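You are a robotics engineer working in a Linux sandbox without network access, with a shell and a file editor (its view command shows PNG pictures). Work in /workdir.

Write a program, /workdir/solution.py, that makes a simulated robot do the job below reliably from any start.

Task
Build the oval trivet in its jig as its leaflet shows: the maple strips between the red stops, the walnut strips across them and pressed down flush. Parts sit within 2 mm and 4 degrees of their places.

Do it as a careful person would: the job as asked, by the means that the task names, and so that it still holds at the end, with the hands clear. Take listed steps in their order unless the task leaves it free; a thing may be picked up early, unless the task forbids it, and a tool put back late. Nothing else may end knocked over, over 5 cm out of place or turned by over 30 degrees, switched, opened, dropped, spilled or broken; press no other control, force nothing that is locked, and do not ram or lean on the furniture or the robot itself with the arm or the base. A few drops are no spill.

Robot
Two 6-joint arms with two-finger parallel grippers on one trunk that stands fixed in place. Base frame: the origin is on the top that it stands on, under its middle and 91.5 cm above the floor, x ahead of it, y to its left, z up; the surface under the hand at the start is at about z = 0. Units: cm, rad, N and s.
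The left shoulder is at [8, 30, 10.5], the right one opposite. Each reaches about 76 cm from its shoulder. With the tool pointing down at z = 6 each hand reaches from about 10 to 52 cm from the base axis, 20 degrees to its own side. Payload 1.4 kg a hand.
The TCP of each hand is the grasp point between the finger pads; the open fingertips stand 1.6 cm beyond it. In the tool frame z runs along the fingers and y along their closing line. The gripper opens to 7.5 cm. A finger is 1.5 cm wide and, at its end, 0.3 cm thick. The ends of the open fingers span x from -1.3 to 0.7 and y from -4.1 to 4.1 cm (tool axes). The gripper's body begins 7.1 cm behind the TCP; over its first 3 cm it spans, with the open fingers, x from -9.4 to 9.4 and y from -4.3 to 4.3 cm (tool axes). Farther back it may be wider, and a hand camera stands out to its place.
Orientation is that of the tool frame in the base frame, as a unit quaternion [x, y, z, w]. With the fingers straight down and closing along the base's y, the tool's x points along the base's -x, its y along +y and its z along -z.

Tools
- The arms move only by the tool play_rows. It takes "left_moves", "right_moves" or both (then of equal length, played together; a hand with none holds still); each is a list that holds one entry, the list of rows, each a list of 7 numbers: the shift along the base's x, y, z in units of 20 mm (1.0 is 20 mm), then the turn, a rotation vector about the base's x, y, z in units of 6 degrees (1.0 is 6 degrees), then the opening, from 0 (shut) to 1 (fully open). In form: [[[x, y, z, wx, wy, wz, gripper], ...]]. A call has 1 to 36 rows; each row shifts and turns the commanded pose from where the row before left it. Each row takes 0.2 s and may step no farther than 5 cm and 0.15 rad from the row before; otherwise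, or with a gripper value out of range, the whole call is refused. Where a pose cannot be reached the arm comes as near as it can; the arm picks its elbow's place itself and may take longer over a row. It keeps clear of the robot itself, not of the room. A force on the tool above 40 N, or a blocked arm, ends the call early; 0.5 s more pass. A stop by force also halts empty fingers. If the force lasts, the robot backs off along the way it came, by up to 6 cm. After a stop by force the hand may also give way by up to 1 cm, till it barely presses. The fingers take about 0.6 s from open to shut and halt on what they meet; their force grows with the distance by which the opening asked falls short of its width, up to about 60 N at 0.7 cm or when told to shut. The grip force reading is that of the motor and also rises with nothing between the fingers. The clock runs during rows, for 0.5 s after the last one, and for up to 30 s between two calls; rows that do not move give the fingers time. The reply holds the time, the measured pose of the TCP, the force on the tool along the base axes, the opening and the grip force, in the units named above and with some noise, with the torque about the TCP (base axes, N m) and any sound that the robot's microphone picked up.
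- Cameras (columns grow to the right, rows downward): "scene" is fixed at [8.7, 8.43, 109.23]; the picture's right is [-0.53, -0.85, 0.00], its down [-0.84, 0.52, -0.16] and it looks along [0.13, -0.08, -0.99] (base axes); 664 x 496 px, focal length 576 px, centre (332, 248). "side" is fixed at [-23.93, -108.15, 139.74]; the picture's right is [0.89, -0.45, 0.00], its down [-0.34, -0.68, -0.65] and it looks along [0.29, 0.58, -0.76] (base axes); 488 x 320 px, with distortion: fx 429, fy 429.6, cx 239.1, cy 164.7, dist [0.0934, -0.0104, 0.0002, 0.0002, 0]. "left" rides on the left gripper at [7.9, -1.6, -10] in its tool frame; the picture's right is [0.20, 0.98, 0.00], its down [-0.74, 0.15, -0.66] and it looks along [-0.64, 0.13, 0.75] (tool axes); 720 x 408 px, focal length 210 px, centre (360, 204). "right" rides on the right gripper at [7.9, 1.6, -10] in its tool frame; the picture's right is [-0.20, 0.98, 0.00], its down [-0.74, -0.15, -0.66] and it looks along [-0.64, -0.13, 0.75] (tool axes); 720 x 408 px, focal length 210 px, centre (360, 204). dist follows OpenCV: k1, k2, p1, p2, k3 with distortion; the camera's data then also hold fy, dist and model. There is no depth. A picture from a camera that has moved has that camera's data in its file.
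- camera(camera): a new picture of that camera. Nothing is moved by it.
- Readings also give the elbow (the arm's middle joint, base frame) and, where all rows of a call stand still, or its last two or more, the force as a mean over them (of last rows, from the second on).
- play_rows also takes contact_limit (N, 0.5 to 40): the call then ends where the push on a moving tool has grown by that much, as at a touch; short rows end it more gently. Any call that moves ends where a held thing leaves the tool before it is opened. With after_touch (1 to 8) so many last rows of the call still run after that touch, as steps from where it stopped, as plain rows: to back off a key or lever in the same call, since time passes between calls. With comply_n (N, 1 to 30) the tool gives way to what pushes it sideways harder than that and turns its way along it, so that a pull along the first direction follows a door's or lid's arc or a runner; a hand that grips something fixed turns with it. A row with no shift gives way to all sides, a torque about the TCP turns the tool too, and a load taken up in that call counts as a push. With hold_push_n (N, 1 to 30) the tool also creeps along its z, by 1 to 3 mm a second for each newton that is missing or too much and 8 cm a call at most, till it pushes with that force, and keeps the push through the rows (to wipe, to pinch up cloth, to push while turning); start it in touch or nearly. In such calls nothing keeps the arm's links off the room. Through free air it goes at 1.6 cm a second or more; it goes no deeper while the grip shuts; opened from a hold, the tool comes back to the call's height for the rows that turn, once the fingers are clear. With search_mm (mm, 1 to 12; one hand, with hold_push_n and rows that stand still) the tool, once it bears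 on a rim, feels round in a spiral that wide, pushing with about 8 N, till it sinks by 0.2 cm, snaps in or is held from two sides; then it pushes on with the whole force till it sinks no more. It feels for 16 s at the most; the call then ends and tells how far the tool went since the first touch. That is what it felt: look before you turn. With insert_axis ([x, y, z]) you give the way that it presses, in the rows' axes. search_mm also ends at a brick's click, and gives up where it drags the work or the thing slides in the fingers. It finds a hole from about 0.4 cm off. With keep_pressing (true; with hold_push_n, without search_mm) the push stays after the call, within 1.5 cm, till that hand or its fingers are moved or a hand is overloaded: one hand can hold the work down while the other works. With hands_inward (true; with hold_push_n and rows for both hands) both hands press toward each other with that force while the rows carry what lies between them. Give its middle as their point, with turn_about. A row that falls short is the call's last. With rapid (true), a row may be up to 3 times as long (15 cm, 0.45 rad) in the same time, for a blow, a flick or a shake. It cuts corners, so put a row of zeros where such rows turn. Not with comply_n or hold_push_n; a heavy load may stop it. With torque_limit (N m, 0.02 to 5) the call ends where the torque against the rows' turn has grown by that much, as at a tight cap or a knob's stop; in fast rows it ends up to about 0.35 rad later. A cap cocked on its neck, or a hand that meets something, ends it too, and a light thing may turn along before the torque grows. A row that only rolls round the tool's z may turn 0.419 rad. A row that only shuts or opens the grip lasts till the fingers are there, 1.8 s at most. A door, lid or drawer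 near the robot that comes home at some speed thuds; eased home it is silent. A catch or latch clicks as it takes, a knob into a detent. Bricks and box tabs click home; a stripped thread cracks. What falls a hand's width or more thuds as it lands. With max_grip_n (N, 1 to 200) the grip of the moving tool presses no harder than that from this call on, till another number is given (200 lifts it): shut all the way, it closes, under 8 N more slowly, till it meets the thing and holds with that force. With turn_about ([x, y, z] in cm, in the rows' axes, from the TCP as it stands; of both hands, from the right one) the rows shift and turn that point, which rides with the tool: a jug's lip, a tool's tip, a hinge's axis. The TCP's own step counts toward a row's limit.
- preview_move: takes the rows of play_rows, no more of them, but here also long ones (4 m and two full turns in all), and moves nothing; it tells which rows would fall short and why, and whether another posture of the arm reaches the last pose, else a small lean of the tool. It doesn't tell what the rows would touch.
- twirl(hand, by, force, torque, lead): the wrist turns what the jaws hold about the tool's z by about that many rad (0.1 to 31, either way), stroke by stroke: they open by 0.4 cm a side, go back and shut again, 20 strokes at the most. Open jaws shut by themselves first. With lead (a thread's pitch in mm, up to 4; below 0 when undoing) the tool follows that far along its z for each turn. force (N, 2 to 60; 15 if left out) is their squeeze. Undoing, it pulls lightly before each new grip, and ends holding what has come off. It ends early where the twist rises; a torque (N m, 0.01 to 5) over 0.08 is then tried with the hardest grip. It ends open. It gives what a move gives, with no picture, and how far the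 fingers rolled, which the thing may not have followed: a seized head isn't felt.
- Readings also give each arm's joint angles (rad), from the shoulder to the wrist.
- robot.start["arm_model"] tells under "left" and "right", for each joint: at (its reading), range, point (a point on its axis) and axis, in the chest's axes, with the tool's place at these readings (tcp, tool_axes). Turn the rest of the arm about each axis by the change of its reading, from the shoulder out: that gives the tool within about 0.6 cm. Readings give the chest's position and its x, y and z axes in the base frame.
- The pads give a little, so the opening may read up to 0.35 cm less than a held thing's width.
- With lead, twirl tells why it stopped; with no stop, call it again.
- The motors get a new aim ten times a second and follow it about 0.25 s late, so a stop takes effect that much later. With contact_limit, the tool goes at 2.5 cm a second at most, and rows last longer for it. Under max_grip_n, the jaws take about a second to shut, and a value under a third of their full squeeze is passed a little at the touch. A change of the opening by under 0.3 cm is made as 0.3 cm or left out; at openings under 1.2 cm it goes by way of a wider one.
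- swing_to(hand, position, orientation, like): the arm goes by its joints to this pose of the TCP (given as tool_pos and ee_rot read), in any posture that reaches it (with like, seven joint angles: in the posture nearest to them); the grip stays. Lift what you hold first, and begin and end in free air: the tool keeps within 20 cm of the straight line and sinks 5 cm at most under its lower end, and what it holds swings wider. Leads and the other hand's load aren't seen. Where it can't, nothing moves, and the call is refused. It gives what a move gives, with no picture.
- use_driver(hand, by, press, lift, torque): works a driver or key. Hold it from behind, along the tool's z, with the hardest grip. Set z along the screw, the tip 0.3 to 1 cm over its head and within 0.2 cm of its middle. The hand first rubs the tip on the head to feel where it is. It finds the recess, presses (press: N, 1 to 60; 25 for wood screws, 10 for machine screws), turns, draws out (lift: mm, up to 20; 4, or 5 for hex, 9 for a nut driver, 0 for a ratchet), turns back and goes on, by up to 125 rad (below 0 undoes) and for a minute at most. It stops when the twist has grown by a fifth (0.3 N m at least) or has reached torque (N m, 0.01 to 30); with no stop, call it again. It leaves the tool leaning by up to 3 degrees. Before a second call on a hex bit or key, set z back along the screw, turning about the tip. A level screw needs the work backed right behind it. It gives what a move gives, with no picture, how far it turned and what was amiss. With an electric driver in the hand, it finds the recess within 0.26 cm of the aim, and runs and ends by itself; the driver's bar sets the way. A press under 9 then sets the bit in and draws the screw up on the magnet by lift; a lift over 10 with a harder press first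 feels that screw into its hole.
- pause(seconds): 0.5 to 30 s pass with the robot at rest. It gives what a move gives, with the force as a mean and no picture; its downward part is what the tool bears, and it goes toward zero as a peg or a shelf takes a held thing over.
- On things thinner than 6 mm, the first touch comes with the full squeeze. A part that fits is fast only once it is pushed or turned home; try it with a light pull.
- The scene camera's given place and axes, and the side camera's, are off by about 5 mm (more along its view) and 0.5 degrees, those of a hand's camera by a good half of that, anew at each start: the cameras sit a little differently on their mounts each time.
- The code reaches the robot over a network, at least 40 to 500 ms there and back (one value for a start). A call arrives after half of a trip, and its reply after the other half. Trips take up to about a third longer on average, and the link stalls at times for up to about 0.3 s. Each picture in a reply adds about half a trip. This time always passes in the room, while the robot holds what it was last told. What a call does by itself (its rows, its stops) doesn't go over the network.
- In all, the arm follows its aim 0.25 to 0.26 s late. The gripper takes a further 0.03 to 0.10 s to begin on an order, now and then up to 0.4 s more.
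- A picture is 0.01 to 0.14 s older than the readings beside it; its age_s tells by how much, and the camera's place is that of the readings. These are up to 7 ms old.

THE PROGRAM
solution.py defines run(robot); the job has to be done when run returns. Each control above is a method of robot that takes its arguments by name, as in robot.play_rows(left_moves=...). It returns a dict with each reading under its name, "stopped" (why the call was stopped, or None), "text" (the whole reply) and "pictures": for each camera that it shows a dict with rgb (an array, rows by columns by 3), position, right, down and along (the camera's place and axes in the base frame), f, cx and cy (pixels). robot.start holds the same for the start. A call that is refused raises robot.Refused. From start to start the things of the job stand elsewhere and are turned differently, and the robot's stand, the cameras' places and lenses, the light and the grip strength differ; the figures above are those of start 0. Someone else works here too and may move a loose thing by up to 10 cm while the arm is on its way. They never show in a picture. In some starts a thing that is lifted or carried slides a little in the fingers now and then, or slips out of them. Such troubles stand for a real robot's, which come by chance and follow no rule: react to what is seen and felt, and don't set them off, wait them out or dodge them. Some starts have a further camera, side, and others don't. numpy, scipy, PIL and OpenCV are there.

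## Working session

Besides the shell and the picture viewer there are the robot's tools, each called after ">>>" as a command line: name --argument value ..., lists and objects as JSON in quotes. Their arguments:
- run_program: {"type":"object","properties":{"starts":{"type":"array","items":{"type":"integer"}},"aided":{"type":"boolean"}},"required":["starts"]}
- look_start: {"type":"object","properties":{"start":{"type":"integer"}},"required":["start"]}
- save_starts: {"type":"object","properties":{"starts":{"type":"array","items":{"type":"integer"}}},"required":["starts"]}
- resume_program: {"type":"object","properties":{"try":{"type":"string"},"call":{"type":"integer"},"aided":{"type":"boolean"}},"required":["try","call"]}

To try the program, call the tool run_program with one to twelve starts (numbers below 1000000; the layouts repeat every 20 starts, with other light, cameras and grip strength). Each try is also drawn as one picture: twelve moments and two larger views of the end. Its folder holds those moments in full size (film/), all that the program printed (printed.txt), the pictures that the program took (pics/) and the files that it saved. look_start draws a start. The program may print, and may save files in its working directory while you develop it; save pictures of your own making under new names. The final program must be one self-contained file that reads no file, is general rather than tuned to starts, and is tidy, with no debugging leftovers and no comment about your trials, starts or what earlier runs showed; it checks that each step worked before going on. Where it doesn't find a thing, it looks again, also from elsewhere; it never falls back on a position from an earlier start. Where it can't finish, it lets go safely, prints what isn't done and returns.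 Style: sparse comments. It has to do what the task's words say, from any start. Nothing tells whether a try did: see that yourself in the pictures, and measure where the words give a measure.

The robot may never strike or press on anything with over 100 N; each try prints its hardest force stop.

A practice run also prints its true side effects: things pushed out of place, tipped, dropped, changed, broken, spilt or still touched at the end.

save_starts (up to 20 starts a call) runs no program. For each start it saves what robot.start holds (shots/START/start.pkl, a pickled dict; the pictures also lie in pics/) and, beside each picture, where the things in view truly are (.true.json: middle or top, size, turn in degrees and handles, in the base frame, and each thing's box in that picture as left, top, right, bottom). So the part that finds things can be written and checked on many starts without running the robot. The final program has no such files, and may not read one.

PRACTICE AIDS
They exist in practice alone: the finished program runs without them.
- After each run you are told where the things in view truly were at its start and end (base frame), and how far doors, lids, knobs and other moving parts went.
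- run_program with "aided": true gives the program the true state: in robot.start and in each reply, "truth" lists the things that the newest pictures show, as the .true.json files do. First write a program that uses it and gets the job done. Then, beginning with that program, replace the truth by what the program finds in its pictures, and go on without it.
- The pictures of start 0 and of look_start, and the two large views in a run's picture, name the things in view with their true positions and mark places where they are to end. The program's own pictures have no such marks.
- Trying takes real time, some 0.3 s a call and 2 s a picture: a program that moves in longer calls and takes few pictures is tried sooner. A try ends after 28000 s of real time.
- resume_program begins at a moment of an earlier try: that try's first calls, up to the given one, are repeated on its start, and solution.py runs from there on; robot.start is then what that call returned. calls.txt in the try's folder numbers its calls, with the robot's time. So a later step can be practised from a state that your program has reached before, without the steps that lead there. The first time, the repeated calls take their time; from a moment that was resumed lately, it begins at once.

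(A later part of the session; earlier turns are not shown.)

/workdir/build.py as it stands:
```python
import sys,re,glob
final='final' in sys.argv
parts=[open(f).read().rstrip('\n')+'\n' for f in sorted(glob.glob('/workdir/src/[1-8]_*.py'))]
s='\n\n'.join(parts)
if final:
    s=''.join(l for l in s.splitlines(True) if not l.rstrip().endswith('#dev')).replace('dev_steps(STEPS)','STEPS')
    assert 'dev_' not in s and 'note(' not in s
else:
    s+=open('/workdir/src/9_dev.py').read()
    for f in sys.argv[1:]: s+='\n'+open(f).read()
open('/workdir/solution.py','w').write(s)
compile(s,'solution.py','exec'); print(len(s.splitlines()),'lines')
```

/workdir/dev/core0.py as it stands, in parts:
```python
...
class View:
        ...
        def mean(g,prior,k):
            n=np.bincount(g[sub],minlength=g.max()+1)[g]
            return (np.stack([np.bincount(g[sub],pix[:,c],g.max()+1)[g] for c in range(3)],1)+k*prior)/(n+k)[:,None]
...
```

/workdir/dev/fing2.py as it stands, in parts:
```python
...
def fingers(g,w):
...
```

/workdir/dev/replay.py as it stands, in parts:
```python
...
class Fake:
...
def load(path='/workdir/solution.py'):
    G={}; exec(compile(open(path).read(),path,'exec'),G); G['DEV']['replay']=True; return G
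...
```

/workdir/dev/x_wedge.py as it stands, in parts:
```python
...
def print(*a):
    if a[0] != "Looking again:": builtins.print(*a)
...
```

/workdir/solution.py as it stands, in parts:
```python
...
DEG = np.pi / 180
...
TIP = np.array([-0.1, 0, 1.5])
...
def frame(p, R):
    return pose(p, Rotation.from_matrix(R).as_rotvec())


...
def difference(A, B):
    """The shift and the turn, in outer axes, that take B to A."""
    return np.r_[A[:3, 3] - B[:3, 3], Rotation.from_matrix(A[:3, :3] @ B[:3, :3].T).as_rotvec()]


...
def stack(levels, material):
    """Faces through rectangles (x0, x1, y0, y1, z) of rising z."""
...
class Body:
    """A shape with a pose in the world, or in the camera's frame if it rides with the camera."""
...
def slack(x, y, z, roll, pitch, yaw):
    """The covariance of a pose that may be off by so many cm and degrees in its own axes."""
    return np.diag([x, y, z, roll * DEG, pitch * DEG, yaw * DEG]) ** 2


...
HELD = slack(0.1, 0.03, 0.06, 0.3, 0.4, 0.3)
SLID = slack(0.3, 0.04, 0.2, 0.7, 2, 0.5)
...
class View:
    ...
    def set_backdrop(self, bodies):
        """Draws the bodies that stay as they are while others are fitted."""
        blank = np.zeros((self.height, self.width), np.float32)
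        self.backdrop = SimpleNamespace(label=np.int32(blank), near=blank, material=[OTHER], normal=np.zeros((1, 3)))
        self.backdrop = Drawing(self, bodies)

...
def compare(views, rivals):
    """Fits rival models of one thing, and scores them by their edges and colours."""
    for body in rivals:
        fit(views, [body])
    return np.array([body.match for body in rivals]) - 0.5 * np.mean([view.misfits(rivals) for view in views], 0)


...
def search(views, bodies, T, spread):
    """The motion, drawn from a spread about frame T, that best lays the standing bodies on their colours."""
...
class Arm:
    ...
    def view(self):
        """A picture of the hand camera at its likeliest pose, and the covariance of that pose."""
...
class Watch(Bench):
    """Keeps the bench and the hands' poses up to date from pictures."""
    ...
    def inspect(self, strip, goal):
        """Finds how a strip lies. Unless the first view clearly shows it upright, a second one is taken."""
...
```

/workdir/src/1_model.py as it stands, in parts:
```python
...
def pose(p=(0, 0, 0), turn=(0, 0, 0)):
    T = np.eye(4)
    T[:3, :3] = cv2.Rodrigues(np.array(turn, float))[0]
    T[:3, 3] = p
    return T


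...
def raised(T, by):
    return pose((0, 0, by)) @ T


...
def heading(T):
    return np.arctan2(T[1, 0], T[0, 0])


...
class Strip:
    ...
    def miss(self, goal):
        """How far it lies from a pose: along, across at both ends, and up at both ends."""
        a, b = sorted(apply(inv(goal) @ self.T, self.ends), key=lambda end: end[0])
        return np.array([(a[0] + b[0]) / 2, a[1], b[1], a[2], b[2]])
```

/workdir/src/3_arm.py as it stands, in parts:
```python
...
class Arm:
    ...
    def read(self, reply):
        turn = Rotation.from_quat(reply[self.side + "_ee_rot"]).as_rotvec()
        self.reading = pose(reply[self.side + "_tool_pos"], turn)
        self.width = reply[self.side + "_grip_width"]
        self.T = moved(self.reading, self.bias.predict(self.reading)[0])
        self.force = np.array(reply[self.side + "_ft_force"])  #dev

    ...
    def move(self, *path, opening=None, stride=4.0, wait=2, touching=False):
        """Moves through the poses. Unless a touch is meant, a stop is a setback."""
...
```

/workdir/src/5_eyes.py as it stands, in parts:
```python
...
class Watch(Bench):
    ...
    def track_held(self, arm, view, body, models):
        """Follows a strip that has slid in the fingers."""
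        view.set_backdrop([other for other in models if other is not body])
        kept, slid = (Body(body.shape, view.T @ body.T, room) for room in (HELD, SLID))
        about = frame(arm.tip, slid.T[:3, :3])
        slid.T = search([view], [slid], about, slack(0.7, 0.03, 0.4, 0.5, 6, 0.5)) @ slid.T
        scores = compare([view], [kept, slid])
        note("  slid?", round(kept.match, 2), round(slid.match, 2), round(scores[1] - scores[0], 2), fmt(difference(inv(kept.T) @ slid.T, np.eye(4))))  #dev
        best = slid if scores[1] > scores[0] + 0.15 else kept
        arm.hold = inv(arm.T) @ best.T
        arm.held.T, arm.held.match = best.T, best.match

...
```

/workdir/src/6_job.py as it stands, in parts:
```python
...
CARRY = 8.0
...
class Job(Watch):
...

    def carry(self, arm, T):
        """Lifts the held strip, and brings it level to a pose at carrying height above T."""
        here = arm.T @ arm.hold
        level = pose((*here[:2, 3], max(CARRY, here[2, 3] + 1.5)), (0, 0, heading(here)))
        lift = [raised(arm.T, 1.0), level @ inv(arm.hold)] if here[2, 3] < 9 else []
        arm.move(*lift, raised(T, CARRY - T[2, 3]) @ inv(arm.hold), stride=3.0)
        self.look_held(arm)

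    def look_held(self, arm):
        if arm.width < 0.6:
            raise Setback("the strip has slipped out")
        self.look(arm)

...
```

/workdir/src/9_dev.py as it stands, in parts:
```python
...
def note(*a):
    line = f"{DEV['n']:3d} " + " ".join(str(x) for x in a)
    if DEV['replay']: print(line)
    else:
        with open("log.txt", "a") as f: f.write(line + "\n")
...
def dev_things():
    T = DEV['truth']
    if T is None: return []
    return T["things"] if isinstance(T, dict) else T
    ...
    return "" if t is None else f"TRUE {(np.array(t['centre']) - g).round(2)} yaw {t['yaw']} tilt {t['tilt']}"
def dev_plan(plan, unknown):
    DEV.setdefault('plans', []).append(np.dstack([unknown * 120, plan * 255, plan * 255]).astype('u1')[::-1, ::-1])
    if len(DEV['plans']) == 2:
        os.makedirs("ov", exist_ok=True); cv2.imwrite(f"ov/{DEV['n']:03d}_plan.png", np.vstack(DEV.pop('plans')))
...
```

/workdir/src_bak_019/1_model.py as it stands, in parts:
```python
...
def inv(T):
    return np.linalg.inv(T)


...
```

View /workdir/dev/view_619c.png

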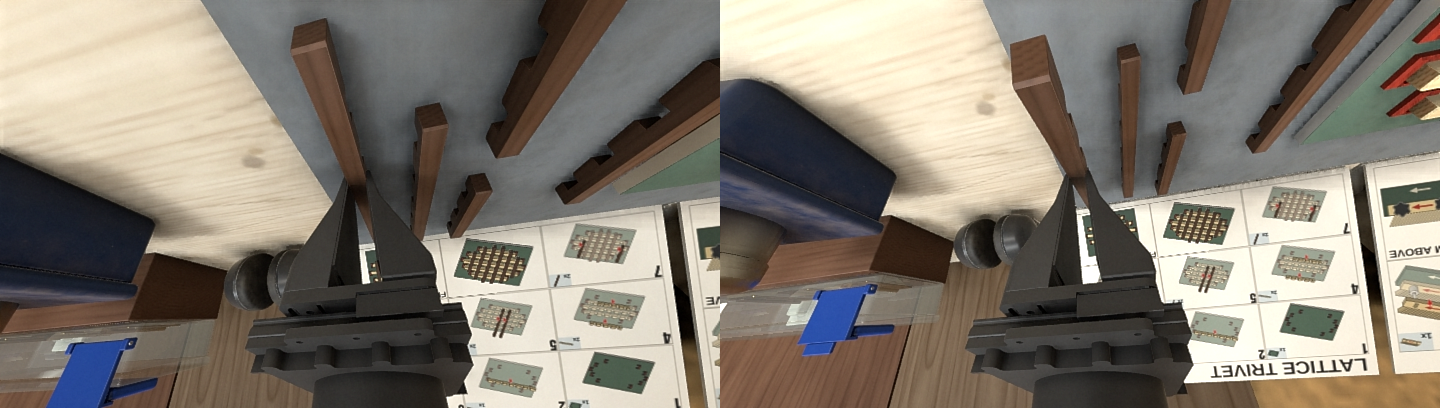

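```bash
cd /workdir && python3 - <<'E'
import glob,re
rows=[];tot=0
for f in sorted(glob.glob('runs/0[0-9][0-9]_*/log.txt')):
    for l in open(f):
        if 'slid?' in l:
            tot+=1
            n=[float(x) for x in re.findall(r'-?\d+\.?\d*',l.split('slid?')[1])]
            if len(n)>=9 and n[2]>0.15: rows.append((f.split('/')[1],l.split()[0],n))
print(tot,len(rows))
big=[r for r in rows if abs(r[2][7])>3 or abs(r[2][3])>0.5]
print(len(big))
for r in big[:30]: print(*r)
E
cat dev/t_slide.py; cat dev/replay.py | head -50; grep -n "def reaches" -A12 src/3_arm.py
```

```text
3570 147
70
013_start3 237 [0.26, 0.48, 0.48, -0.08, -0.01, -0.47, -0.0, 7.9, -0.4]
013_start3 265 [0.46, 0.59, 0.27, -0.01, -0.03, -0.42, 0.1, 3.3, -0.1]
018_start14 200 [0.29, 0.74, 0.71, -0.08, 0.0, -0.56, -0.1, 5.0, -0.1]
018_start15 219 [0.15, 0.49, 0.69, -0.03, -0.01, -0.6, 0.0, 9.1, 0.2]
019_start26 261 [0.27, 0.89, 0.89, -0.07, 0.01, -0.59, -0.2, 5.8, 0.1]
021_start105 179 [0.38, 0.55, 0.36, -0.08, -0.02, -0.41, 0.0, 4.4, -0.3]
021_start105 279 [0.25, 0.53, 0.68, -0.02, -0.02, -0.59, -0.1, 5.2, -0.2]
021_start109 133 [0.54, 0.69, 0.24, 0.08, -0.03, 0.06, 0.0, -3.2, 0.3]
021_start112 190 [0.55, 0.82, 0.39, -0.09, -0.03, -0.62, 0.1, -3.1, 0.0]
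021_start114 217 [0.43, 0.71, 0.49, -0.02, -0.01, -0.48, 0.2, 3.6, -0.0]
022_start137 394 [0.38, 0.54, 0.41, -0.07, -0.03, -0.21, -0.1, 3.6, -0.3]
023_start122 220 [0.38, 0.53, 0.23, -0.16, -0.01, -0.25, -0.1, 4.2, -0.4]
023_start122 223 [0.29, 0.52, 0.46, 0.0, -0.0, -0.29, -0.2, 5.8, -0.6]
023_start122 467 [0.47, 0.61, 0.39, 0.1, -0.01, -0.21, -0.0, 3.3, 0.2]
024_start127 337 [0.23, 0.3, 0.36, 0.09, 0.0, -0.64, 0.1, -5.5, -0.2]
024_start127 349 [0.43, 0.72, 0.4, -0.15, 0.03, 0.26, -0.1, 5.0, 0.1]
024_start127 352 [0.51, 0.67, 0.25, -0.12, 0.02, 0.15, 0.2, 5.0, 0.2]
024_start127 355 [0.56, 0.69, 0.21, -0.05, 0.01, 0.2, 0.0, 5.7, 0.3]
024_start127 358 [0.48, 0.64, 0.21, -0.08, 0.02, 0.08, 0.2, 3.2, -0.0]
024_start127 365 [0.54, 0.68, 0.18, 0.02, 0.02, 0.08, 0.1, 3.7, 0.1]
024_start127 404 [0.57, 0.79, 0.28, -0.08, 0.02, 0.18, 0.1, 4.6, 0.2]
024_start127 407 [0.48, 0.66, 0.23, -0.01, 0.02, 0.26, 0.1, 6.3, 0.3]
024_start127 410 [0.51, 0.65, 0.18, 0.02, 0.02, 0.04, 0.1, 5.2, 0.2]
024_start127 450 [0.48, 0.68, 0.32, -0.17, 0.01, 0.03, -0.0, 5.2, 0.4]
024_start127 453 [0.48, 0.71, 0.32, -0.05, 0.02, 0.21, 0.0, 5.6, 0.2]
024_start127 456 [0.47, 0.65, 0.2, -0.11, 0.02, 0.23, 0.2, 5.5, 0.2]
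024_start127 459 [0.53, 0.66, 0.16, 0.11, 0.02, 0.02, 0.1, 3.1, 0.0]
024_start127 481 [0.54, 0.66, 0.17, -0.08, 0.01, 0.17, 0.1, 3.2, 0.2]
024_start127 483 [0.55, 0.74, 0.26, -0.07, -0.0, 0.23, -0.0, 5.0, 0.3]
024_start127 486 [0.54, 0.74, 0.24, -0.04, 0.01, 0.13, 0.1, 4.4, 0.2]
import glob,re,sys,pickle,numpy as np
for d in sorted(sum((glob.glob(f'runs/{p}*') for p in sys.argv[1:]),[])):
    L=open(d+'/log.txt').read().split('\n'); want={}
    for i,l in enumerate(L):
        m=re.search(r'STEP \((\d), ([\d.]+), ',l)
        if m: step=(int(m.group(1)),float(m.group(2)))
        if '  width' in l: want[int(l.split()[0])+1]=step
    out=[]
    with open(d+'/log.pkl','rb') as f:
        n=-1
        while True:
            try: name,r=pickle.load(f)
            except EOFError: break
            n+=1
            if n in want and r.get('truth'):
                T=r['truth']; T=T['things'] if isinstance(T,dict) else T
                T=[t for t in T if 'strip' in t['name'] and 4.8<t['centre'][2]<9 and t['tilt']<30]
                if T: t=T[0]; out.append((round(t['centre'][2]-.9-want[n][1]/2*np.sin(np.radians(t['tilt'])),1),t['tilt'],want[n][1],n))
    print(d[5:],[(float(o[0]),*o[1:]) for o in sorted(out) if o[0]<5.3])
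"""python3 dev/replay.py RUN_DIR [upto] [own]: runs solution.py (or the run's own copy) against recorded replies."""
import sys,os,pickle,cv2,numpy as np
def replies(d):
    with open(d+'/log.pkl','rb') as f:
        while True:
            try: name,r=pickle.load(f)
            except EOFError: return
            for p in r['pictures'].values(): p['rgb']=cv2.imdecode(p['rgb'],1)
            yield name,r
class Done(BaseException): pass
class Fake:
    class Refused(Exception): pass
    def __init__(s,d,G,upto=10**9): s.it=replies(d); s.G=G; s.start=next(s.it)[1]; s.upto=upto
    def __getattr__(s,name):
        def call(**kw):
            s.G['DEV']['n']+=1
            n,r=next(s.it,(None,None))
            if n!=name or s.G['DEV']['n']>s.upto: print('end of replay',s.G['DEV']['n'],n,name); raise Done
            if r.get('truth'): s.G['DEV']['truth']=r['truth']
            return r
        return call
def load(path='/workdir/solution.py'):
    G={}; exec(compile(open(path).read(),path,'exec'),G); G['DEV']['replay']=True; return G
if __name__=='__main__':
    d=os.path.abspath(sys.argv[1]); G=load(d+'/solution.py' if 'own' in sys.argv else '/workdir/solution.py')
    os.makedirs('/workdir/view/rp',exist_ok=True); os.chdir('/workdir/view/rp'); os.system('rm -rf ov')
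    try: G['run'](Fake(d,G,int(sys.argv[2]) if len(sys.argv)>2 else 10**9))
    except Done: pass
128:    def reaches(self, *poses):
129-        return all(self.chain.allows(self.to_reading(T)) for T in poses)
130-
131-    def lowest(self, T):
132-        points = [TIP, *apply(self.hold, self.held.ends)] if self.held else [TIP]
133-        return apply(T, points)[:, 2].min()
134-
135-    def leg(self, A, B, stride):
136-        """Steps of at most `stride` cm that ease from A to B: straight, or by the joints where the hand turns far."""
137-        whole, count = difference(B, A), 2
138-        swing = norm(whole[3:]) > 0.8
139-        if swing:
140-            (a, room_a), (b, room_b) = self.chain.solve(A), self.chain.solve(B)
```

```bash
cd /workdir && python3 dev/t_slide.py 018 019 021 022 023 026 028 029 2>&1 | grep -v "\[\]$" | cut -c1-200; grep -h -A14 " 215 \|^21[5-9] " runs/018_start15/log.txt | grep -v TEXT | awk '$1>=215 && $1<=232' | sort -n -u -s -k1,1 -k2,3 | cut -c1-190 | head -30; sed -n 140,154p src/3_arm.py
```

```text
018_start14 [(4.1, 7, 20.0, 199)]
018_start15 [(4.3, 8, 17.2, 218)]
019_start20 [(4.4, 0, 10.6, 563), (4.4, 0, 21.2, 73)]
019_start25 [(4.4, 0, 20.0, 312)]
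019_start26 [(4.3, 2, 17.2, 455), (4.4, 0, 10.6, 575), (5.2, 3, 20.0, 278)]
021_start105 [(5.2, 5, 10.6, 278)]
028_start213 [(5.2, 10, 21.2, 59)]
028_start225 [(5.2, 10, 21.2, 59)]
029_start216 [(5.2, 9, 17.2, 272)]
029_start217 [(4.4, 0, 17.2, 325)]
216     look r [0.00 0.01 -0.01 | 0.0 -0.0 -0.0] sd 0.18 0.82 17:0.65/201 10:0.84/66 10:0.93/108 board:0.90/143 jig:0.90/160 fingers:0.65/103
217   width 1.1 lag [-0.04 -0.05 0.01 | 0.0 -0.0 -0.1]
219     look r [0.01 -0.03 -0.02 | -0.1 -0.1 -0.1] sd 0.24 0.82 10:0.88/72 10:0.83/145 H17:0.17/132 board:0.86/146 jig:0.81/1665 fingers:0.30/109 hold [0.00 -0.01 -0.02 | -0.1 0.1 -0.2]
221     look r [-0.01 -0.00 -0.06 | -0.1 0.1 0.0] sd 0.28 0.81 10:0.83/138 H17:0.49/140 board:0.95/143 jig:0.80/1705 fingers:0.35/112 hold [0.01 0.00 0.00 | 0.0 -0.1 0.1]
223     look r [0.03 -0.01 0.04 | 0.0 -0.0 -0.1] sd 0.20 0.8 10:0.70/67 10:0.84/134 H17:0.58/127 board:0.89/119 jig:0.79/1723 fingers:0.35/112 hold [0.00 -0.00 0.00 | -0.0 -0.0 -0.0]
225     look r [-0.00 -0.02 -0.05 | -0.0 0.1 -0.0] sd 0.16 0.8 10:0.85/131 H17:0.74/115 board:0.92/114 jig:0.79/1737 fingers:0.35/112 hold [-0.00 -0.00 0.00 | -0.0 -0.0 0.0]
228 STEP (5, 17.2, -1.5)
230     look r [-0.04 0.06 -0.00 | 0.0 -0.0 0.1] sd 0.21 0.76 10:0.85/99 17:0.82/154 board:0.75/225 jig:0.75/1353 fingers:0.79/109
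            (a, room_a), (b, room_b) = self.chain.solve(A), self.chain.solve(B)
            swing = min(room_a, room_b) > -0.1
        while count < 200:
            poses = []
            for share in (1 - np.cos(np.linspace(0, np.pi, count + 1)[1:-1])) / 2:
                T = self.chain.forward(a + share * (b - a))[0] if swing else moved(A, share * whole)
                floor = (1 - share) * self.lowest(A) + share * self.lowest(B)
                poses.append(raised(T, swing * max(floor - self.lowest(T), 0)))
            steps = np.array(list(map(difference, poses + [B], [A] + poses)))
            longest = norm(steps.reshape(-1, 2, 3) * [[1], [30]], axis=2).max() / stride
            if longest <= 1:
                return list(steps) if longest > 0.003 else []
            count = int(count * longest) + 1
        raise Setback("no path was found")
```

```bash
cd /workdir && python3 - <<'E'
p='src/6_job.py'; s=open(p).read()
old=s[s.index('    def carry(self, arm, T):'):s.index('    def look_held(self, arm):')]
new='''    def lift(self, arm):
        """Raises the held strip to carrying height, and levels it if it has tilted in the fingers."""
        here = arm.T @ arm.hold
        level = pose((*here[:2, 3], max(CARRY, here[2, 3] + 1.5)), (0, 0, heading(here)))
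        for path in ([raised(arm.T, 1.0)], [], []):
            arm.move(*path, level @ inv(arm.hold), stride=3.0)
            self.look_held(arm)
            note("  lifted", arm.held.miss(level).round(2), round(arm.held.match, 2), dev_held())  #dev
            if arm.held.miss(level)[3:].min() > -0.8:
                return

    def carry(self, arm, T):
        """Brings the held strip to a pose at carrying height above T."""
        if (arm.T @ arm.hold)[2, 3] < 9:
            self.lift(arm)
        arm.move(raised(T, CARRY - T[2, 3]) @ inv(arm.hold), stride=3.0)
        self.look_held(arm)
        note("  carried", arm.held.miss(raised(T, CARRY - T[2, 3])).round(2), round(arm.held.match, 2), dev_held())  #dev

'''
open(p,'w').write(s.replace(old,new))
p='src/9_dev.py'; s=open(p).read()
s=s.replace('def dev_plan(','''def dev_held():
    t = max((t for t in dev_things() if "strip" in t["name"]), key=lambda t: t["centre"][2], default=None)
    return "" if t is None else f"TRUE z {t['centre'][2]} tilt {t['tilt']} low {t['foot_top_z'][0]}"
def dev_plan(''',1)
open(p,'w').write(s)
E
grep -n "def miss" -A8 src/1_model.py; python3 build.py
```

```text
233:    def miss(self, goal):
234-        """How far it lies from a pose: along, across at both ends, and up at both ends."""
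235-        a, b = sorted(apply(inv(goal) @ self.T, self.ends), key=lambda end: end[0])
236-        return np.array([(a[0] + b[0]) / 2, a[1], b[1], a[2], b[2]])
1690 lines
```

>>> run_program --starts '[619,616,618,15]' --aided true

```text
start 619: the program ran to its end; ended at 902 s after 445 calls; force stops 0; side effects: none; picture: runs/034_start619/film.png
truly, at the start (base frame, cm): short notched maple strip middle [23.8, 21.0, 2.1], turned 0.0 degrees; medium notched maple strip middle [31.0, 29.8, 2.1], turned 0.0 degrees; long notched maple strip middle [31.0, 12.2, 2.1], turned 0.0 degrees; medium notched maple strip middle [32.0, 16.6, 2.1], turned 0.0 degrees; short notched maple strip middle [36.0, 25.4, 2.1], turned 0.0 degrees; short notched walnut strip middle [23.5, -31.0, 2.1], turned 0.0 degrees; medium notched walnut strip middle [29.0, -22.2, 2.1], turned 0.0 degrees; long notched walnut strip middle [31.0, -39.8, 2.1], turned 0.0 degrees; long notched walnut strip middle [32.5, -26.6, 2.1], turned 0.0 degrees; medium notched walnut strip middle [34.0, -35.4, 2.1], turned 0.0 degrees; short notched walnut strip middle [38.0, -31.0, 2.1], turned 0.0 degrees; trivet leaflet middle [58.1, -25.0, 13.3], turned -90.0 degrees; featherboard leaflet middle [58.1, 19.0, 13.3], turned -90.0 degrees; grey kit board middle [31.0, -5.0, 0.6], turned -90.0 degrees; trivet jig middle [27.5, -5.0, 2.2], turned -90.0 degrees; ear defenders middle [53.0, -56.6, 4.1], turned -90.0 degrees
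truly, at the end (base frame, cm): short notched maple strip middle [34.3, -5.0, 3.5], turned -90.0 degrees; medium notched maple strip middle [24.1, -5.0, 3.5], turned -90.0 degrees; long notched maple strip middle [27.5, -5.0, 3.5], turned -90.0 degrees; medium notched maple strip middle [30.9, -5.0, 3.5], turned -90.0 degrees; short notched maple strip middle [20.7, -5.0, 3.5], turned -90.0 degrees; short notched walnut strip middle [27.6, 3.5, 3.5], turned 0.0 degrees; medium notched walnut strip middle [27.5, 0.1, 3.5], turned 0.0 degrees; long notched walnut strip middle [27.5, -6.7, 3.5], turned 0.0 degrees; long notched walnut strip middle [27.5, -3.3, 3.5], turned 0.0 degrees; medium notched walnut strip middle [27.5, -10.1, 3.5], turned 0.0 degrees; short notched walnut strip middle [27.5, -13.5, 3.5], turned 0.0 degrees; trivet jig middle [27.5, -5.0, 2.2], turned -90.0 degrees; grey kit board middle [31.0, -5.0, 0.6], turned -90.0 degrees; trivet leaflet middle [58.1, -25.0, 13.3], turned -90.0 degrees; featherboard leaflet middle [58.1, 19.0, 13.3], turned -90.0 degrees; ear defenders middle [53.0, -56.6, 4.1], turned -90.0 degrees
Looking again: the strip doesn't sit in its place
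Looking again: stopped in row 5 (right hand): the held thing left the tool; the commanded pose is now the measured one

start 616: the program ran to its end; ended at 680 s after 345 calls; force stops 0; side effects: none; picture: runs/034_start616/film.png
truly, at the start (base frame, cm): short notched maple strip middle [28.8, 21.0, 2.1], turned 0.0 degrees; medium notched maple strip middle [36.0, 29.8, 2.1], turned 0.0 degrees; long notched maple strip middle [36.0, 12.2, 2.1], turned 0.0 degrees; medium notched maple strip middle [37.0, 16.6, 2.1], turned 0.0 degrees; short notched maple strip middle [41.0, 25.4, 2.1], turned 0.0 degrees; short notched walnut strip middle [28.5, -31.0, 2.1], turned 0.0 degrees; medium notched walnut strip middle [34.0, -22.2, 2.1], turned 0.0 degrees; long notched walnut strip middle [36.0, -39.8, 2.1], turned 0.0 degrees; long notched walnut strip middle [37.5, -26.6, 2.1], turned 0.0 degrees; medium notched walnut strip middle [39.0, -35.4, 2.1], turned 0.0 degrees; short notched walnut strip middle [43.0, -31.0, 2.1], turned 0.0 degrees; trivet leaflet middle [63.1, -25.0, 13.3], turned -90.0 degrees; featherboard leaflet middle [63.1, 19.0, 13.3], turned -90.0 degrees; grey kit board middle [36.0, -5.0, 0.6], turned -90.0 degrees; trivet jig middle [32.5, -5.0, 2.2], turned -90.0 degrees; ear defenders middle [58.0, -56.6, 4.1], turned -90.0 degrees
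truly, at the end (base frame, cm): short notched maple strip middle [39.3, -5.0, 3.5], turned -90.0 degrees; medium notched maple strip middle [29.1, -5.0, 3.5], turned -90.0 degrees; long notched maple strip middle [32.5, -5.0, 3.5], turned -90.0 degrees; medium notched maple strip middle [35.9, -5.0, 3.5], turned -90.0 degrees; short notched maple strip middle [25.7, -5.0, 3.5], turned -90.0 degrees; short notched walnut strip middle [32.5, 3.5, 3.5], turned 0.0 degrees; medium notched walnut strip middle [32.5, 0.1, 3.5], turned 0.0 degrees; long notched walnut strip middle [32.5, -6.7, 3.5], turned 0.0 degrees; long notched walnut strip middle [32.5, -3.3, 3.5], turned 0.0 degrees; medium notched walnut strip middle [32.5, -10.1, 3.5], turned 0.0 degrees; short notched walnut strip middle [32.5, -13.5, 3.5], turned 0.0 degrees; trivet jig middle [32.5, -5.0, 2.2], turned -90.0 degrees; grey kit board middle [36.0, -5.0, 0.6], turned -90.0 degrees; trivet leaflet middle [63.1, -25.0, 13.3], turned -90.0 degrees; featherboard leaflet middle [63.1, 19.0, 13.3], turned -90.0 degrees; ear defenders middle [58.0, -56.6, 4.1], turned -90.0 degrees
Looking again: stopped in row 6 (left hand): the held thing left the tool; the commanded pose is now the measured one

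start 618: the program ran to its end; ended at 672 s after 324 calls; force stops 0; side effects: none; picture: runs/034_start618/film.png
truly, at the start (base frame, cm): short notched maple strip middle [23.8, 21.0, 2.1], turned 0.0 degrees; medium notched maple strip middle [31.0, 29.8, 2.1], turned 0.0 degrees; long notched maple strip middle [31.0, 12.2, 2.1], turned 0.0 degrees; medium notched maple strip middle [32.0, 16.6, 2.1], turned 0.0 degrees; short notched maple strip middle [36.0, 25.4, 2.1], turned 0.0 degrees; short notched walnut strip middle [23.5, -31.0, 2.1], turned 0.0 degrees; medium notched walnut strip middle [29.0, -22.2, 2.1], turned 0.0 degrees; long notched walnut strip middle [31.0, -39.8, 2.1], turned 0.0 degrees; long notched walnut strip middle [32.5, -26.6, 2.1], turned 0.0 degrees; medium notched walnut strip middle [34.0, -35.4, 2.1], turned 0.0 degrees; short notched walnut strip middle [38.0, -31.0, 2.1], turned 0.0 degrees; trivet leaflet middle [58.1, -25.0, 13.3], turned -90.0 degrees; featherboard leaflet middle [58.1, 19.0, 13.3], turned -90.0 degrees; grey kit board middle [31.0, -5.0, 0.6], turned -90.0 degrees; trivet jig middle [27.5, -5.0, 2.2], turned -90.0 degrees; ear defenders middle [53.0, -56.6, 4.1], turned -90.0 degrees
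truly, at the end (base frame, cm): short notched maple strip middle [34.3, -5.0, 3.5], turned -90.0 degrees; medium notched maple strip middle [24.1, -5.0, 3.5], turned -90.0 degrees; long notched maple strip middle [27.5, -5.0, 3.5], turned -90.0 degrees; medium notched maple strip middle [30.9, -5.0, 3.5], turned -90.0 degrees; short notched maple strip middle [20.7, -5.0, 3.5], turned -90.0 degrees; short notched walnut strip middle [27.5, 3.5, 3.5], turned 0.0 degrees; medium notched walnut strip middle [27.5, 0.1, 3.5], turned 0.0 degrees; long notched walnut strip middle [27.5, -6.7, 3.5], turned 0.0 degrees; long notched walnut strip middle [27.5, -3.3, 3.5], turned 0.0 degrees; medium notched walnut strip middle [27.5, -10.1, 3.5], turned 0.0 degrees; short notched walnut strip middle [27.5, -13.5, 3.5], turned 0.0 degrees; trivet jig middle [27.5, -5.0, 2.2], turned -90.0 degrees; trivet leaflet middle [58.1, -25.0, 13.3], turned -90.0 degrees; grey kit board middle [31.0, -5.0, 0.6], turned -90.0 degrees; featherboard leaflet middle [58.1, 19.0, 13.3], turned -90.0 degrees; ear defenders middle [53.0, -56.6, 4.1], turned -90.0 degrees

start 15: the program ran to its end; ended at 601 s after 313 calls; force stops 0; side effects: none; picture: runs/034_start15/film.png
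truly, at the start (base frame, cm): short notched maple strip middle [23.8, 21.0, 2.1], turned 0.0 degrees; medium notched maple strip middle [31.0, 29.8, 2.1], turned 0.0 degrees; long notched maple strip middle [31.0, 12.2, 2.1], turned 0.0 degrees; medium notched maple strip middle [32.0, 16.6, 2.1], turned 0.0 degrees; short notched maple strip middle [36.0, 25.4, 2.1], turned 0.0 degrees; short notched walnut strip middle [23.5, -31.0, 2.1], turned 0.0 degrees; medium notched walnut strip middle [29.0, -22.2, 2.1], turned 0.0 degrees; long notched walnut strip middle [31.0, -39.8, 2.1], turned 0.0 degrees; long notched walnut strip middle [32.5, -26.6, 2.1], turned 0.0 degrees; medium notched walnut strip middle [34.0, -35.4, 2.1], turned 0.0 degrees; short notched walnut strip middle [38.0, -31.0, 2.1], turned 0.0 degrees; trivet leaflet middle [58.1, -25.0, 13.3], turned -90.0 degrees; featherboard leaflet middle [58.1, 19.0, 13.3], turned -90.0 degrees; grey kit board middle [31.0, -5.0, 0.6], turned -90.0 degrees; trivet jig middle [27.5, -5.0, 2.2], turned -90.0 degrees; ear defenders middle [53.0, -56.6, 4.1], turned -90.0 degrees
truly, at the end (base frame, cm): short notched maple strip middle [34.3, -5.0, 3.5], turned -90.0 degrees; medium notched maple strip middle [24.1, -5.0, 3.5], turned -90.0 degrees; long notched maple strip middle [27.5, -5.0, 3.5], turned -90.0 degrees; medium notched maple strip middle [30.9, -5.0, 3.5], turned -90.0 degrees; short notched maple strip middle [20.7, -5.0, 3.5], turned -90.0 degrees; short notched walnut strip middle [27.5, 3.5, 3.5], turned 0.0 degrees; medium notched walnut strip middle [27.5, 0.1, 3.5], turned 0.0 degrees; long notched walnut strip middle [27.5, -6.7, 3.5], turned 0.0 degrees; long notched walnut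 strip middle [27.5, -3.3, 3.5], turned 0.0 degrees; medium notched walnut strip middle [27.5, -10.1, 3.5], turned 0.0 degrees; short notched walnut strip middle [27.6, -13.5, 3.5], turned 0.0 degrees; trivet jig middle [27.5, -5.0, 2.2], turned -90.0 degrees; grey kit board middle [31.0, -5.0, 0.6], turned -90.0 degrees; trivet leaflet middle [58.1, -25.0, 13.3], turned -90.0 degrees; featherboard leaflet middle [58.1, 19.0, 13.3], turned -90.0 degrees; ear defenders middle [53.0, -56.6, 4.1], turned -90.0 degrees
```

```bash
cd /workdir && for s in 619 616 618 15; do echo == $s; grep "lifted\|carried\|SETBACK\|put down" runs/034_start$s/log.txt | awk '/SETBACK|put down/{print;next} {t=$0; sub(/.*tilt /,"",t); split(t,a," "); m=$0; sub(/.*\] /,"",m); split(m,b," "); if (a[1]>=2 || b[1]<0.55) print}' | cut -c1-130; done; python3 - <<'E'
import re,numpy as np,glob
M=[[float(x) for x in re.findall(r'-?\d+\.\d*',l.split('[')[1].split(']')[0])] for f in glob.glob('runs/034_*/log.txt') for l in open(f) if 'lifted' in l]
M=np.array(M); print(len(M), np.sort(M[:,3:].min(1)).round(2))
E
```

```text
== 619
125   carried [-0.13  0.09  0.1   0.05  0.02] 0.44 TRUE z 8.0 tilt 0 low 7.0
169 SETBACK the strip doesn't sit in its place 
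199 put down at [ 27.3 -26.3   2.3] 0
201   lifted [ 0.04 -0.13 -0.09 -0.23  0.  ] 0.9 TRUE z 7.9 tilt 45 low 6.7
203   carried [ 0.02  0.31  0.31 -0.   -0.14] 0.82 TRUE z 7.9 tilt 46 low 6.8
231 put down at [41.3 -8.2  2.1] 90
250 SETBACK stopped in row 5 (right hand): the held thing left the tool; the commanded pose is now the measured one 
== 616
 50 SETBACK stopped in row 6 (left hand): the held thing left the tool; the commanded pose is now the measured one 
144   carried [-0.14  0.21  0.38 -0.08 -0.12] 0.46 TRUE z 7.9 tilt 0 low 6.9
== 618
115   carried [-0.25  0.03  0.18  0.39  0.3 ] 0.38 TRUE z 8.3 tilt 1 low 7.3
144   carried [ 0.3  -0.02  0.01  0.11  0.03] 0.53 TRUE z 8.1 tilt 1 low 7.1
204   carried [-0.2   0.11  0.23  0.02 -0.07] 0.54 TRUE z 8.0 tilt 1 low 7.0
== 15
111   carried [-0.06  0.16  0.29  0.1  -0.02] 0.51 TRUE z 8.1 tilt 1 low 7.1
142   carried [ 0.28 -0.13  0.04  0.16 -0.73] 0.54 TRUE z 7.9 tilt 3 low 6.5
233   carried [-0.02  0.01  0.13 -0.03  0.11] 0.51 TRUE z 8.2 tilt 1 low 7.2
46 [-0.7  -0.55 -0.42 -0.41 -0.4  -0.37 -0.35 -0.34 -0.33 -0.32 -0.31 -0.31
 -0.3  -0.3  -0.28 -0.28 -0.27 -0.27 -0.26 -0.26 -0.25 -0.25 -0.25 -0.25
 -0.23 -0.23 -0.22 -0.22 -0.21 -0.2  -0.2  -0.17 -0.17 -0.16 -0.15 -0.15
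 -0.15 -0.14 -0.13 -0.1  -0.08 -0.07 -0.06 -0.04  0.03  0.05]
```

```bash
cd /workdir && awk '$1>=140 && $1<=262' runs/034_start619/log.txt | grep -v "TEXT\|slid?\|pitches\|    look\|take error" | cut -c1-175 | head -70
```

```text
140   sits? [-0.   -0.   -0.    0.05 -0.01] 0.92 TRUE [0. 0. 0.] yaw -90.0 tilt 0
140   sits? [0.   0.04 0.03 0.09 0.01] 0.94 TRUE [ 0. -0.  0.] yaw -90.0 tilt 0
140   sits? [-0.02  0.03  0.01  0.03  0.06] 0.9 TRUE [0. 0. 0.] yaw -90.0 tilt 0
140   sits? [0.04 0.04 0.04 0.01 0.01] 0.91 TRUE [0. 0. 0.] yaw -90.0 tilt 0
140   sits? [ 0.05 -0.02  0.02  0.04  0.1 ] 0.87 TRUE [0. 0. 0.] yaw -90.0 tilt 0
140 STEP (5, 20.0, 0.5)
143 fingers right [np.float64(0.84), np.float64(0.85), np.float64(0.85), np.float64(0.85), np.float64(0.85), np.float64(0.85), np.float64(0.85)] [0.07 0.15 -0.39 | 0.0 -0.0 -0
145   rolls 1 0:0.95/232/z2.1=0.00 2:0.63/248/z2.1=-0.57 1:0.49/265/z1.8=-0.97 3:0.18/249/z1.8=-1.31
145   sits? [  5.   -23.33 -23.34  -1.4   -1.4 ] 0.95 TRUE [  1.5 -18.9  -1.4] yaw 0.0 tilt 0
145   sits? [  5.   -23.33 -23.34  -1.4   -1.4 ] 0.95 TRUE [  1.5 -18.9  -1.4] yaw 0.0 tilt 0
145 take right [-2.03 0.00 0.03 | 0.0 -20.0 0.0] [1. 1.]
150   width 1.12 lag [-0.03 0.00 0.16 | -0.0 -0.1 0.1]
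152   lifted [ 0.02  0.1  -0.01 -0.3  -0.27] 0.72 TRUE z 7.7 tilt 0 low 6.8
154   carried [ 0.24 -0.27 -0.12 -0.17 -0.18] 0.56 TRUE z 8.1 tilt 1 low 7.1
156   hover miss [-0.17 -0.13 -0.17  0.11  0.08] TRUE [-0.3 -0.2  0.4] yaw 0.0 tilt 1
158   hover miss [-0.09  0.08  0.06 -0.09 -0.1 ] TRUE [-0.2  0.1  0.2] yaw 0.0 tilt 0
160   down [0.12 0.11 0.07 0.59 0.66] lag [-0.06 -0.05 -0.24 | -0.2 0.1 0.2] [-0.3  0.9  8.7] TRUE [0.  0.1 0.9] yaw 0.0 tilt 0
162   down [0.14 0.03 0.19 0.51 0.79] lag [-0.17 -0.23 -0.42 | -1.0 0.8 -0.3] [-1.3 -2.8  7.3] TRUE [0.1 0.2 0.9] yaw 0.0 tilt 1
164   down [0.16 0.07 0.03 0.48 0.76] lag [-0.31 -0.28 -0.40 | -1.0 0.9 -0.2] [ 0.1 -2.1  7.7] TRUE [0.1 0.1 0.8] yaw 0.0 tilt 1
167 STEP (5, 20.0, 0.5)
169   rolls 1 0:0.66/115/z4.9=0.00 2:0.51/121/z5.1=-0.07 2:0.51/121/z5.1=-0.07 0:0.50/164/z3.3=-0.10 0:0.50/164/z3.3=-0.10 0:0.52/133/z4.9=-0.17 3:0.39/239/z4.4=-0.36
169   sits? [ 0.18 -0.38 -0.38  1.38  1.47] 0.42 TRUE [0.  0.3 0.6] yaw 0.0 tilt 34
169   sits? [ 0.18 -0.38 -0.38  1.38  1.47] 0.42 TRUE [0.  0.3 0.6] yaw 0.0 tilt 34
169 SETBACK the strip doesn't sit in its place 
178 survey kit [27.3  -5.14] 0 20.0:[0.2 2.  5.3]@-0 20.0:[  3.5 -34.6   2.1]@-0 17.2:[  1.5 -17.1   2.1]@-0 17.2:[  6.5 -30.4   2.1]@-0 10.6:[ -4.  -25.9   2.1]@-0 10.6:[ 10.
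181   sits? [ 0.02 -0.01  0.02 -0.01  0.04] 0.94 TRUE [0. 0. 0.] yaw -90.0 tilt 0
181   sits? [0.03 0.01 0.08 0.02 0.12] 0.93 TRUE [0. 0. 0.] yaw -90.0 tilt 0
181   sits? [0.   0.02 0.01 0.04 0.01] 0.89 TRUE [-0.  0.  0.] yaw -90.0 tilt 0
181   sits? [0.04 0.03 0.02 0.02 0.03] 0.9 TRUE [0. 0. 0.] yaw -90.0 tilt 0
181   sits? [ 0.03  0.01 -0.    0.04  0.05] 0.9 TRUE [0. 0. 0.] yaw -90.0 tilt 0
181 STEP (5, 20.0, 0.5)
184   rolls 1 0:0.61/110/z5.0=0.00 0:0.45/177/z3.5=-0.16 2:0.40/123/z5.0=-0.17 0:0.26/201/z4.2=-0.43 3:0.24/263/z4.7=-0.69 1:0.15/207/z4.9=-0.70
187   rolls 2 0.5:0.63/351/z4.1=0.00 0.5:0.63/351/z4.1=-0.00 0:0.61/350/z4.1=-0.01 0:0.61/350/z4.1=-0.01 0:0.47/345/z3.6=-0.27 0:0.46/347/z3.6=-0.27 0:0.43/352/z3.6=-0.32
187   sits? [0.03 0.23 0.27 0.62 0.58] 0.32 TRUE [0.  0.3 0.6] yaw 0.0 tilt 34
187   sits? [0.03 0.23 0.27 0.62 0.58] 0.32 TRUE [0.  0.3 0.6] yaw 0.0 tilt 34
187 take right [8.17 0.00 -0.42 | 0.0 -20.0 0.0] [1. 1.]
199   width 1.99 lag [-0.01 0.12 -0.07 | -0.1 0.2 0.1]
199 put down at [ 27.3 -26.3   2.3] 0
201   lifted [ 0.04 -0.13 -0.09 -0.23  0.  ] 0.9 TRUE z 7.9 tilt 45 low 6.7
203   carried [ 0.02  0.31  0.31 -0.   -0.14] 0.82 TRUE z 7.9 tilt 46 low 6.8
209 STEP (5, 20.0, 0.5)
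211   rolls 1 1:0.98/248/z1.8=0.00 3:0.55/253/z1.8=-0.91 2:0.25/238/z2.1=-1.08 0:0.21/227/z2.1=-1.21
213   rolls 2 1.5:0.95/503/z1.8=0.00 1.5:0.95/503/z1.8=-0.00 1:0.95/497/z1.8=-0.00 1:0.95/497/z1.8=-0.00 1:0.95/497/z1.8=-0.00 1:0.95/497/z1.8=-0.00 3:0.60/491/z1.8=-0.76
213   sits? [ -0.03 -23.53 -23.48  -1.74  -1.71] 0.94 TRUE [  1.5 -18.9  -1.4] yaw 0.0 tilt 0
213   sits? [ -0.03 -23.53 -23.48  -1.74  -1.71] 0.94 TRUE [  1.5 -18.9  -1.4] yaw 0.0 tilt 0
214 take right [-1.92 0.00 -0.15 | 0.0 0.0 0.0] [1. 1.]
219   width 1.71 lag [-0.01 0.00 0.01 | -0.0 -0.1 0.1]
223   offered [np.float64(0.6), np.float64(0.62), np.float64(0.6)] 0.62 [0.02 -0.37 -0.79 | 0.3 -0.3 0.1]
223 take left [5.81 -0.00 -0.22 | 31.3 -0.0 177.3] [1. 1.]
228   width 1.12 lag [-0.02 0.01 0.00 | 0.1 -0.1 0.0]
231 put down at [41.3 -8.2  2.1] 90
233   carried [ 0.25 -0.17  0.05 -0.33 -0.1 ] 0.95 TRUE z 8.0 tilt 1 low 6.9
239 STEP (5, 20.0, 0.5)
242   rolls 1 0:0.89/242/z2.1=0.00 2:0.63/252/z2.1=-0.64 1:0.32/250/z1.8=-1.10 3:0.26/257/z1.8=-1.17
242   sits? [ 13.94   5.38 -14.62  -1.4   -1.4 ] 0.89 TRUE [14.  -4.6 -1.4] yaw 90.0 tilt 0
242   sits? [ 13.94   5.38 -14.62  -1.4   -1.4 ] 0.89 TRUE [14.  -4.6 -1.4] yaw 90.0 tilt 0
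242 take right [-2.03 0.00 0.03 | 0.0 -20.0 0.0] [1. 1.]
249   width 1.12 lag [-0.01 -0.03 0.15 | -0.0 0.2 -0.0]
250 STOPPED right stopped in row 5 (right hand): the held thing left the tool; the commanded pose is now the measured one []
250 SETBACK stopped in row 5 (right hand): the held thing left the tool; the commanded pose is now the measured one 
```

```bash
cd /workdir && cat > dev/t_pivot.py <<'E'
import sys,os,inspect,numpy as np
sys.path.insert(0,'/workdir/dev'); import replay
d=os.path.abspath(sys.argv[1]); G=replay.load(d+'/solution.py'); G['DEV']['draw']=False; G['note']=lambda *a:None
globals().update({k:G[k] for k in 'Body HELD SLID frame search slack compare inv pose difference DEG TIP Watch'.split()})
real=Watch.track_held; R=[]
def probe(self,arm,view,body,models):
    if inspect.stack()[3].function=='lift':
        view.set_backdrop([o for o in models if o is not body])
        true=view.T@body.T; about=frame(arm.tip,true[:3,:3])
        for deg in (-20,-15,15,20):
            row=[deg]
            for spread in (6,9,12):
                T=about@pose((0,0,0.6),(0,deg*DEG,0))@inv(about)@true
                for k in range(2):
                    kept,slid=(Body(body.shape,T,room) for room in (HELD,SLID))
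                    slid.T=search([view],[slid],frame(arm.tip,T[:3,:3]),slack(0.7,0.03,0.4,0.5,spread,0.5))@slid.T
                    sc=compare([view],[kept,slid]); T=(slid if sc[1]>sc[0]+0.15 else kept).T
                    row.append(abs(difference(inv(true)@T,np.eye(4))[4]/DEG))
            R.append(row)
    return real(self,arm,view,body,models)
Watch.track_held=probe
os.makedirs('/workdir/view/rp',exist_ok=True); os.chdir('/workdir/view/rp')
try: G['run'](replay.Fake(d,G))
except replay.Done: pass
np.save('/tmp/pivot_'+os.path.basename(d)+'.npy',np.array(R))
E
nproc; for s in 616 618 15; do OMP_NUM_THREADS=1 timeout 550 python3 dev/t_pivot.py runs/034_start$s > /tmp/pv_$s.txt 2>&1 & done; wait; tail -n2 /tmp/pv_*.txt | cut -c1-200; python3 - <<'E'
import numpy as np,glob
R=np.vstack([np.load(f) for f in glob.glob('/tmp/pivot_*.npy')]); print(len(R))
for deg in (-20,-15,15,20):
    r=R[R[:,0]==deg][:,1:]; print(deg,'median',np.median(r,0).round(1),'share<5deg',(r<5).mean(0).round(2))
E
```

```text
2
==> /tmp/pv_15.txt <==

==> /tmp/pv_616.txt <==
Looking again: stopped in row 6 (left hand): the held thing left the tool; the commanded pose is now the measured one

==> /tmp/pv_618.txt <==
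132
-20 median [3.6 1.2 1.2 1.2 1.4 1.1] share<5deg [0.73 0.85 0.88 0.97 0.91 0.97]
-15 median [1.6 0.6 0.9 0.8 1.  0.5] share<5deg [0.91 1.   1.   1.   1.   1.  ]
15 median [1.1 1.1 1.  0.9 1.1 1.1] share<5deg [0.85 0.85 0.91 0.91 0.94 0.94]
20 median [2.3 1.5 1.1 0.7 1.5 1.3] share<5deg [0.73 0.73 0.76 0.82 0.79 0.82]
```

```bash
cd /workdir && python3 - <<'E'
s=open('dev/t_pivot.py').read()
a=s.index("    if inspect.stack()"); b=s.index("    return real(")
s=s[:a]+'''    view.set_backdrop([o for o in models if o is not body])
    T=view.T@body.T; row=[G['DEV']['n']]
    for spread in (6,9):
        kept,slid=(Body(body.shape,T,room) for room in (HELD,SLID))
        slid.T=search([view],[slid],frame(arm.tip,T[:3,:3]),slack(0.7,0.03,0.4,0.5,spread,0.5))@slid.T
        sc=compare([view],[kept,slid]); e=difference(inv(kept.T)@slid.T,np.eye(4))
        row+=[sc[1]-sc[0],e[0],e[2],e[4]/DEG]
    R.append(row)
'''+s[b:]
open('dev/t_pivot2.py','w').write(s.replace('/tmp/pivot_','/tmp/piv2_'))
E
for s in 616 618 15 619; do OMP_NUM_THREADS=1 timeout 560 python3 dev/t_pivot2.py runs/034_start$s > /tmp/pv_$s.txt 2>&1 & done; wait; python3 - <<'E'
import numpy as np,glob
np.set_printoptions(suppress=True,linewidth=150)
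R=np.vstack([np.load(f) for f in sorted(glob.glob('/tmp/piv2_*.npy'))]); print(len(R),(R[:,1]>.15).sum(),(R[:,5]>.15).sum())
print(R[(R[:,1]>.15)|(R[:,5]>.15)].round(2))
E
```

```text
225 10 10
[[142.     0.15  -0.03  -0.24   2.3    0.25  -0.03  -0.25   2.4 ]
 [148.     0.69  -0.04  -0.12   5.61   0.69  -0.05  -0.13   5.71]
 [151.     0.59  -0.06  -0.05   3.75   0.59  -0.06  -0.05   3.78]
 [203.     0.21   0.02  -0.17   0.96   0.2    0.02  -0.16   0.93]
 [237.     0.16  -0.03  -0.11   1.28   0.17  -0.04  -0.12   1.4 ]
 [181.     0.25   0.08   0.13  -3.54   0.27   0.08   0.13  -3.63]
 [183.     0.21   0.04   0.11  -3.28   0.23   0.04   0.12  -3.46]
 [219.     0.15  -0.04  -0.12   1.8    0.16  -0.04  -0.12   1.84]
 [221.     0.17  -0.06  -0.03   1.58   0.16  -0.06  -0.03   1.55]
 [292.     0.17   0.11  -0.17   0.58   0.17   0.11  -0.18   0.83]]
```

```bash
cd /workdir && sed -i 's/slack(0.7, 0.03, 0.4, 0.5, 6, 0.5)/slack(0.7, 0.03, 0.4, 0.5, 9, 0.5)/' src/5_eyes.py && python3 build.py final && diff solution_final_031.py solution.py; awk 'length>120' solution.py | wc -l; md5sum solution.py; cp -r src src_bak_035
```

```text
1583 lines
1088c1088
<         slid.T = search([view], [slid], about, slack(0.7, 0.03, 0.4, 0.5, 6, 0.5)) @ slid.T
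---
>         slid.T = search([view], [slid], about, slack(0.7, 0.03, 0.4, 0.5, 9, 0.5)) @ slid.T
1266,1267c1266,1267
<     def carry(self, arm, T):
<         """Lifts the held strip, and brings it level to a pose at carrying height above T."""
---
>     def lift(self, arm):
>         """Raises the held strip to carrying height, and levels it if it has tilted in the fingers."""
1270,1271c1270,1280
<         lift = [raised(arm.T, 1.0), level @ inv(arm.hold)] if here[2, 3] < 9 else []
<         arm.move(*lift, raised(T, CARRY - T[2, 3]) @ inv(arm.hold), stride=3.0)
---
>         for path in ([raised(arm.T, 1.0)], [], []):
>             arm.move(*path, level @ inv(arm.hold), stride=3.0)
>             self.look_held(arm)
>             if arm.held.miss(level)[3:].min() > -0.8:
>                 return
> 
>     def carry(self, arm, T):
>         """Brings the held strip to a pose at carrying height above T."""
>         if (arm.T @ arm.hold)[2, 3] < 9:
>             self.lift(arm)
>         arm.move(raised(T, CARRY - T[2, 3]) @ inv(arm.hold), stride=3.0)
0
b8236e2d37a65f34593cc1380540a4a7  solution.py
```

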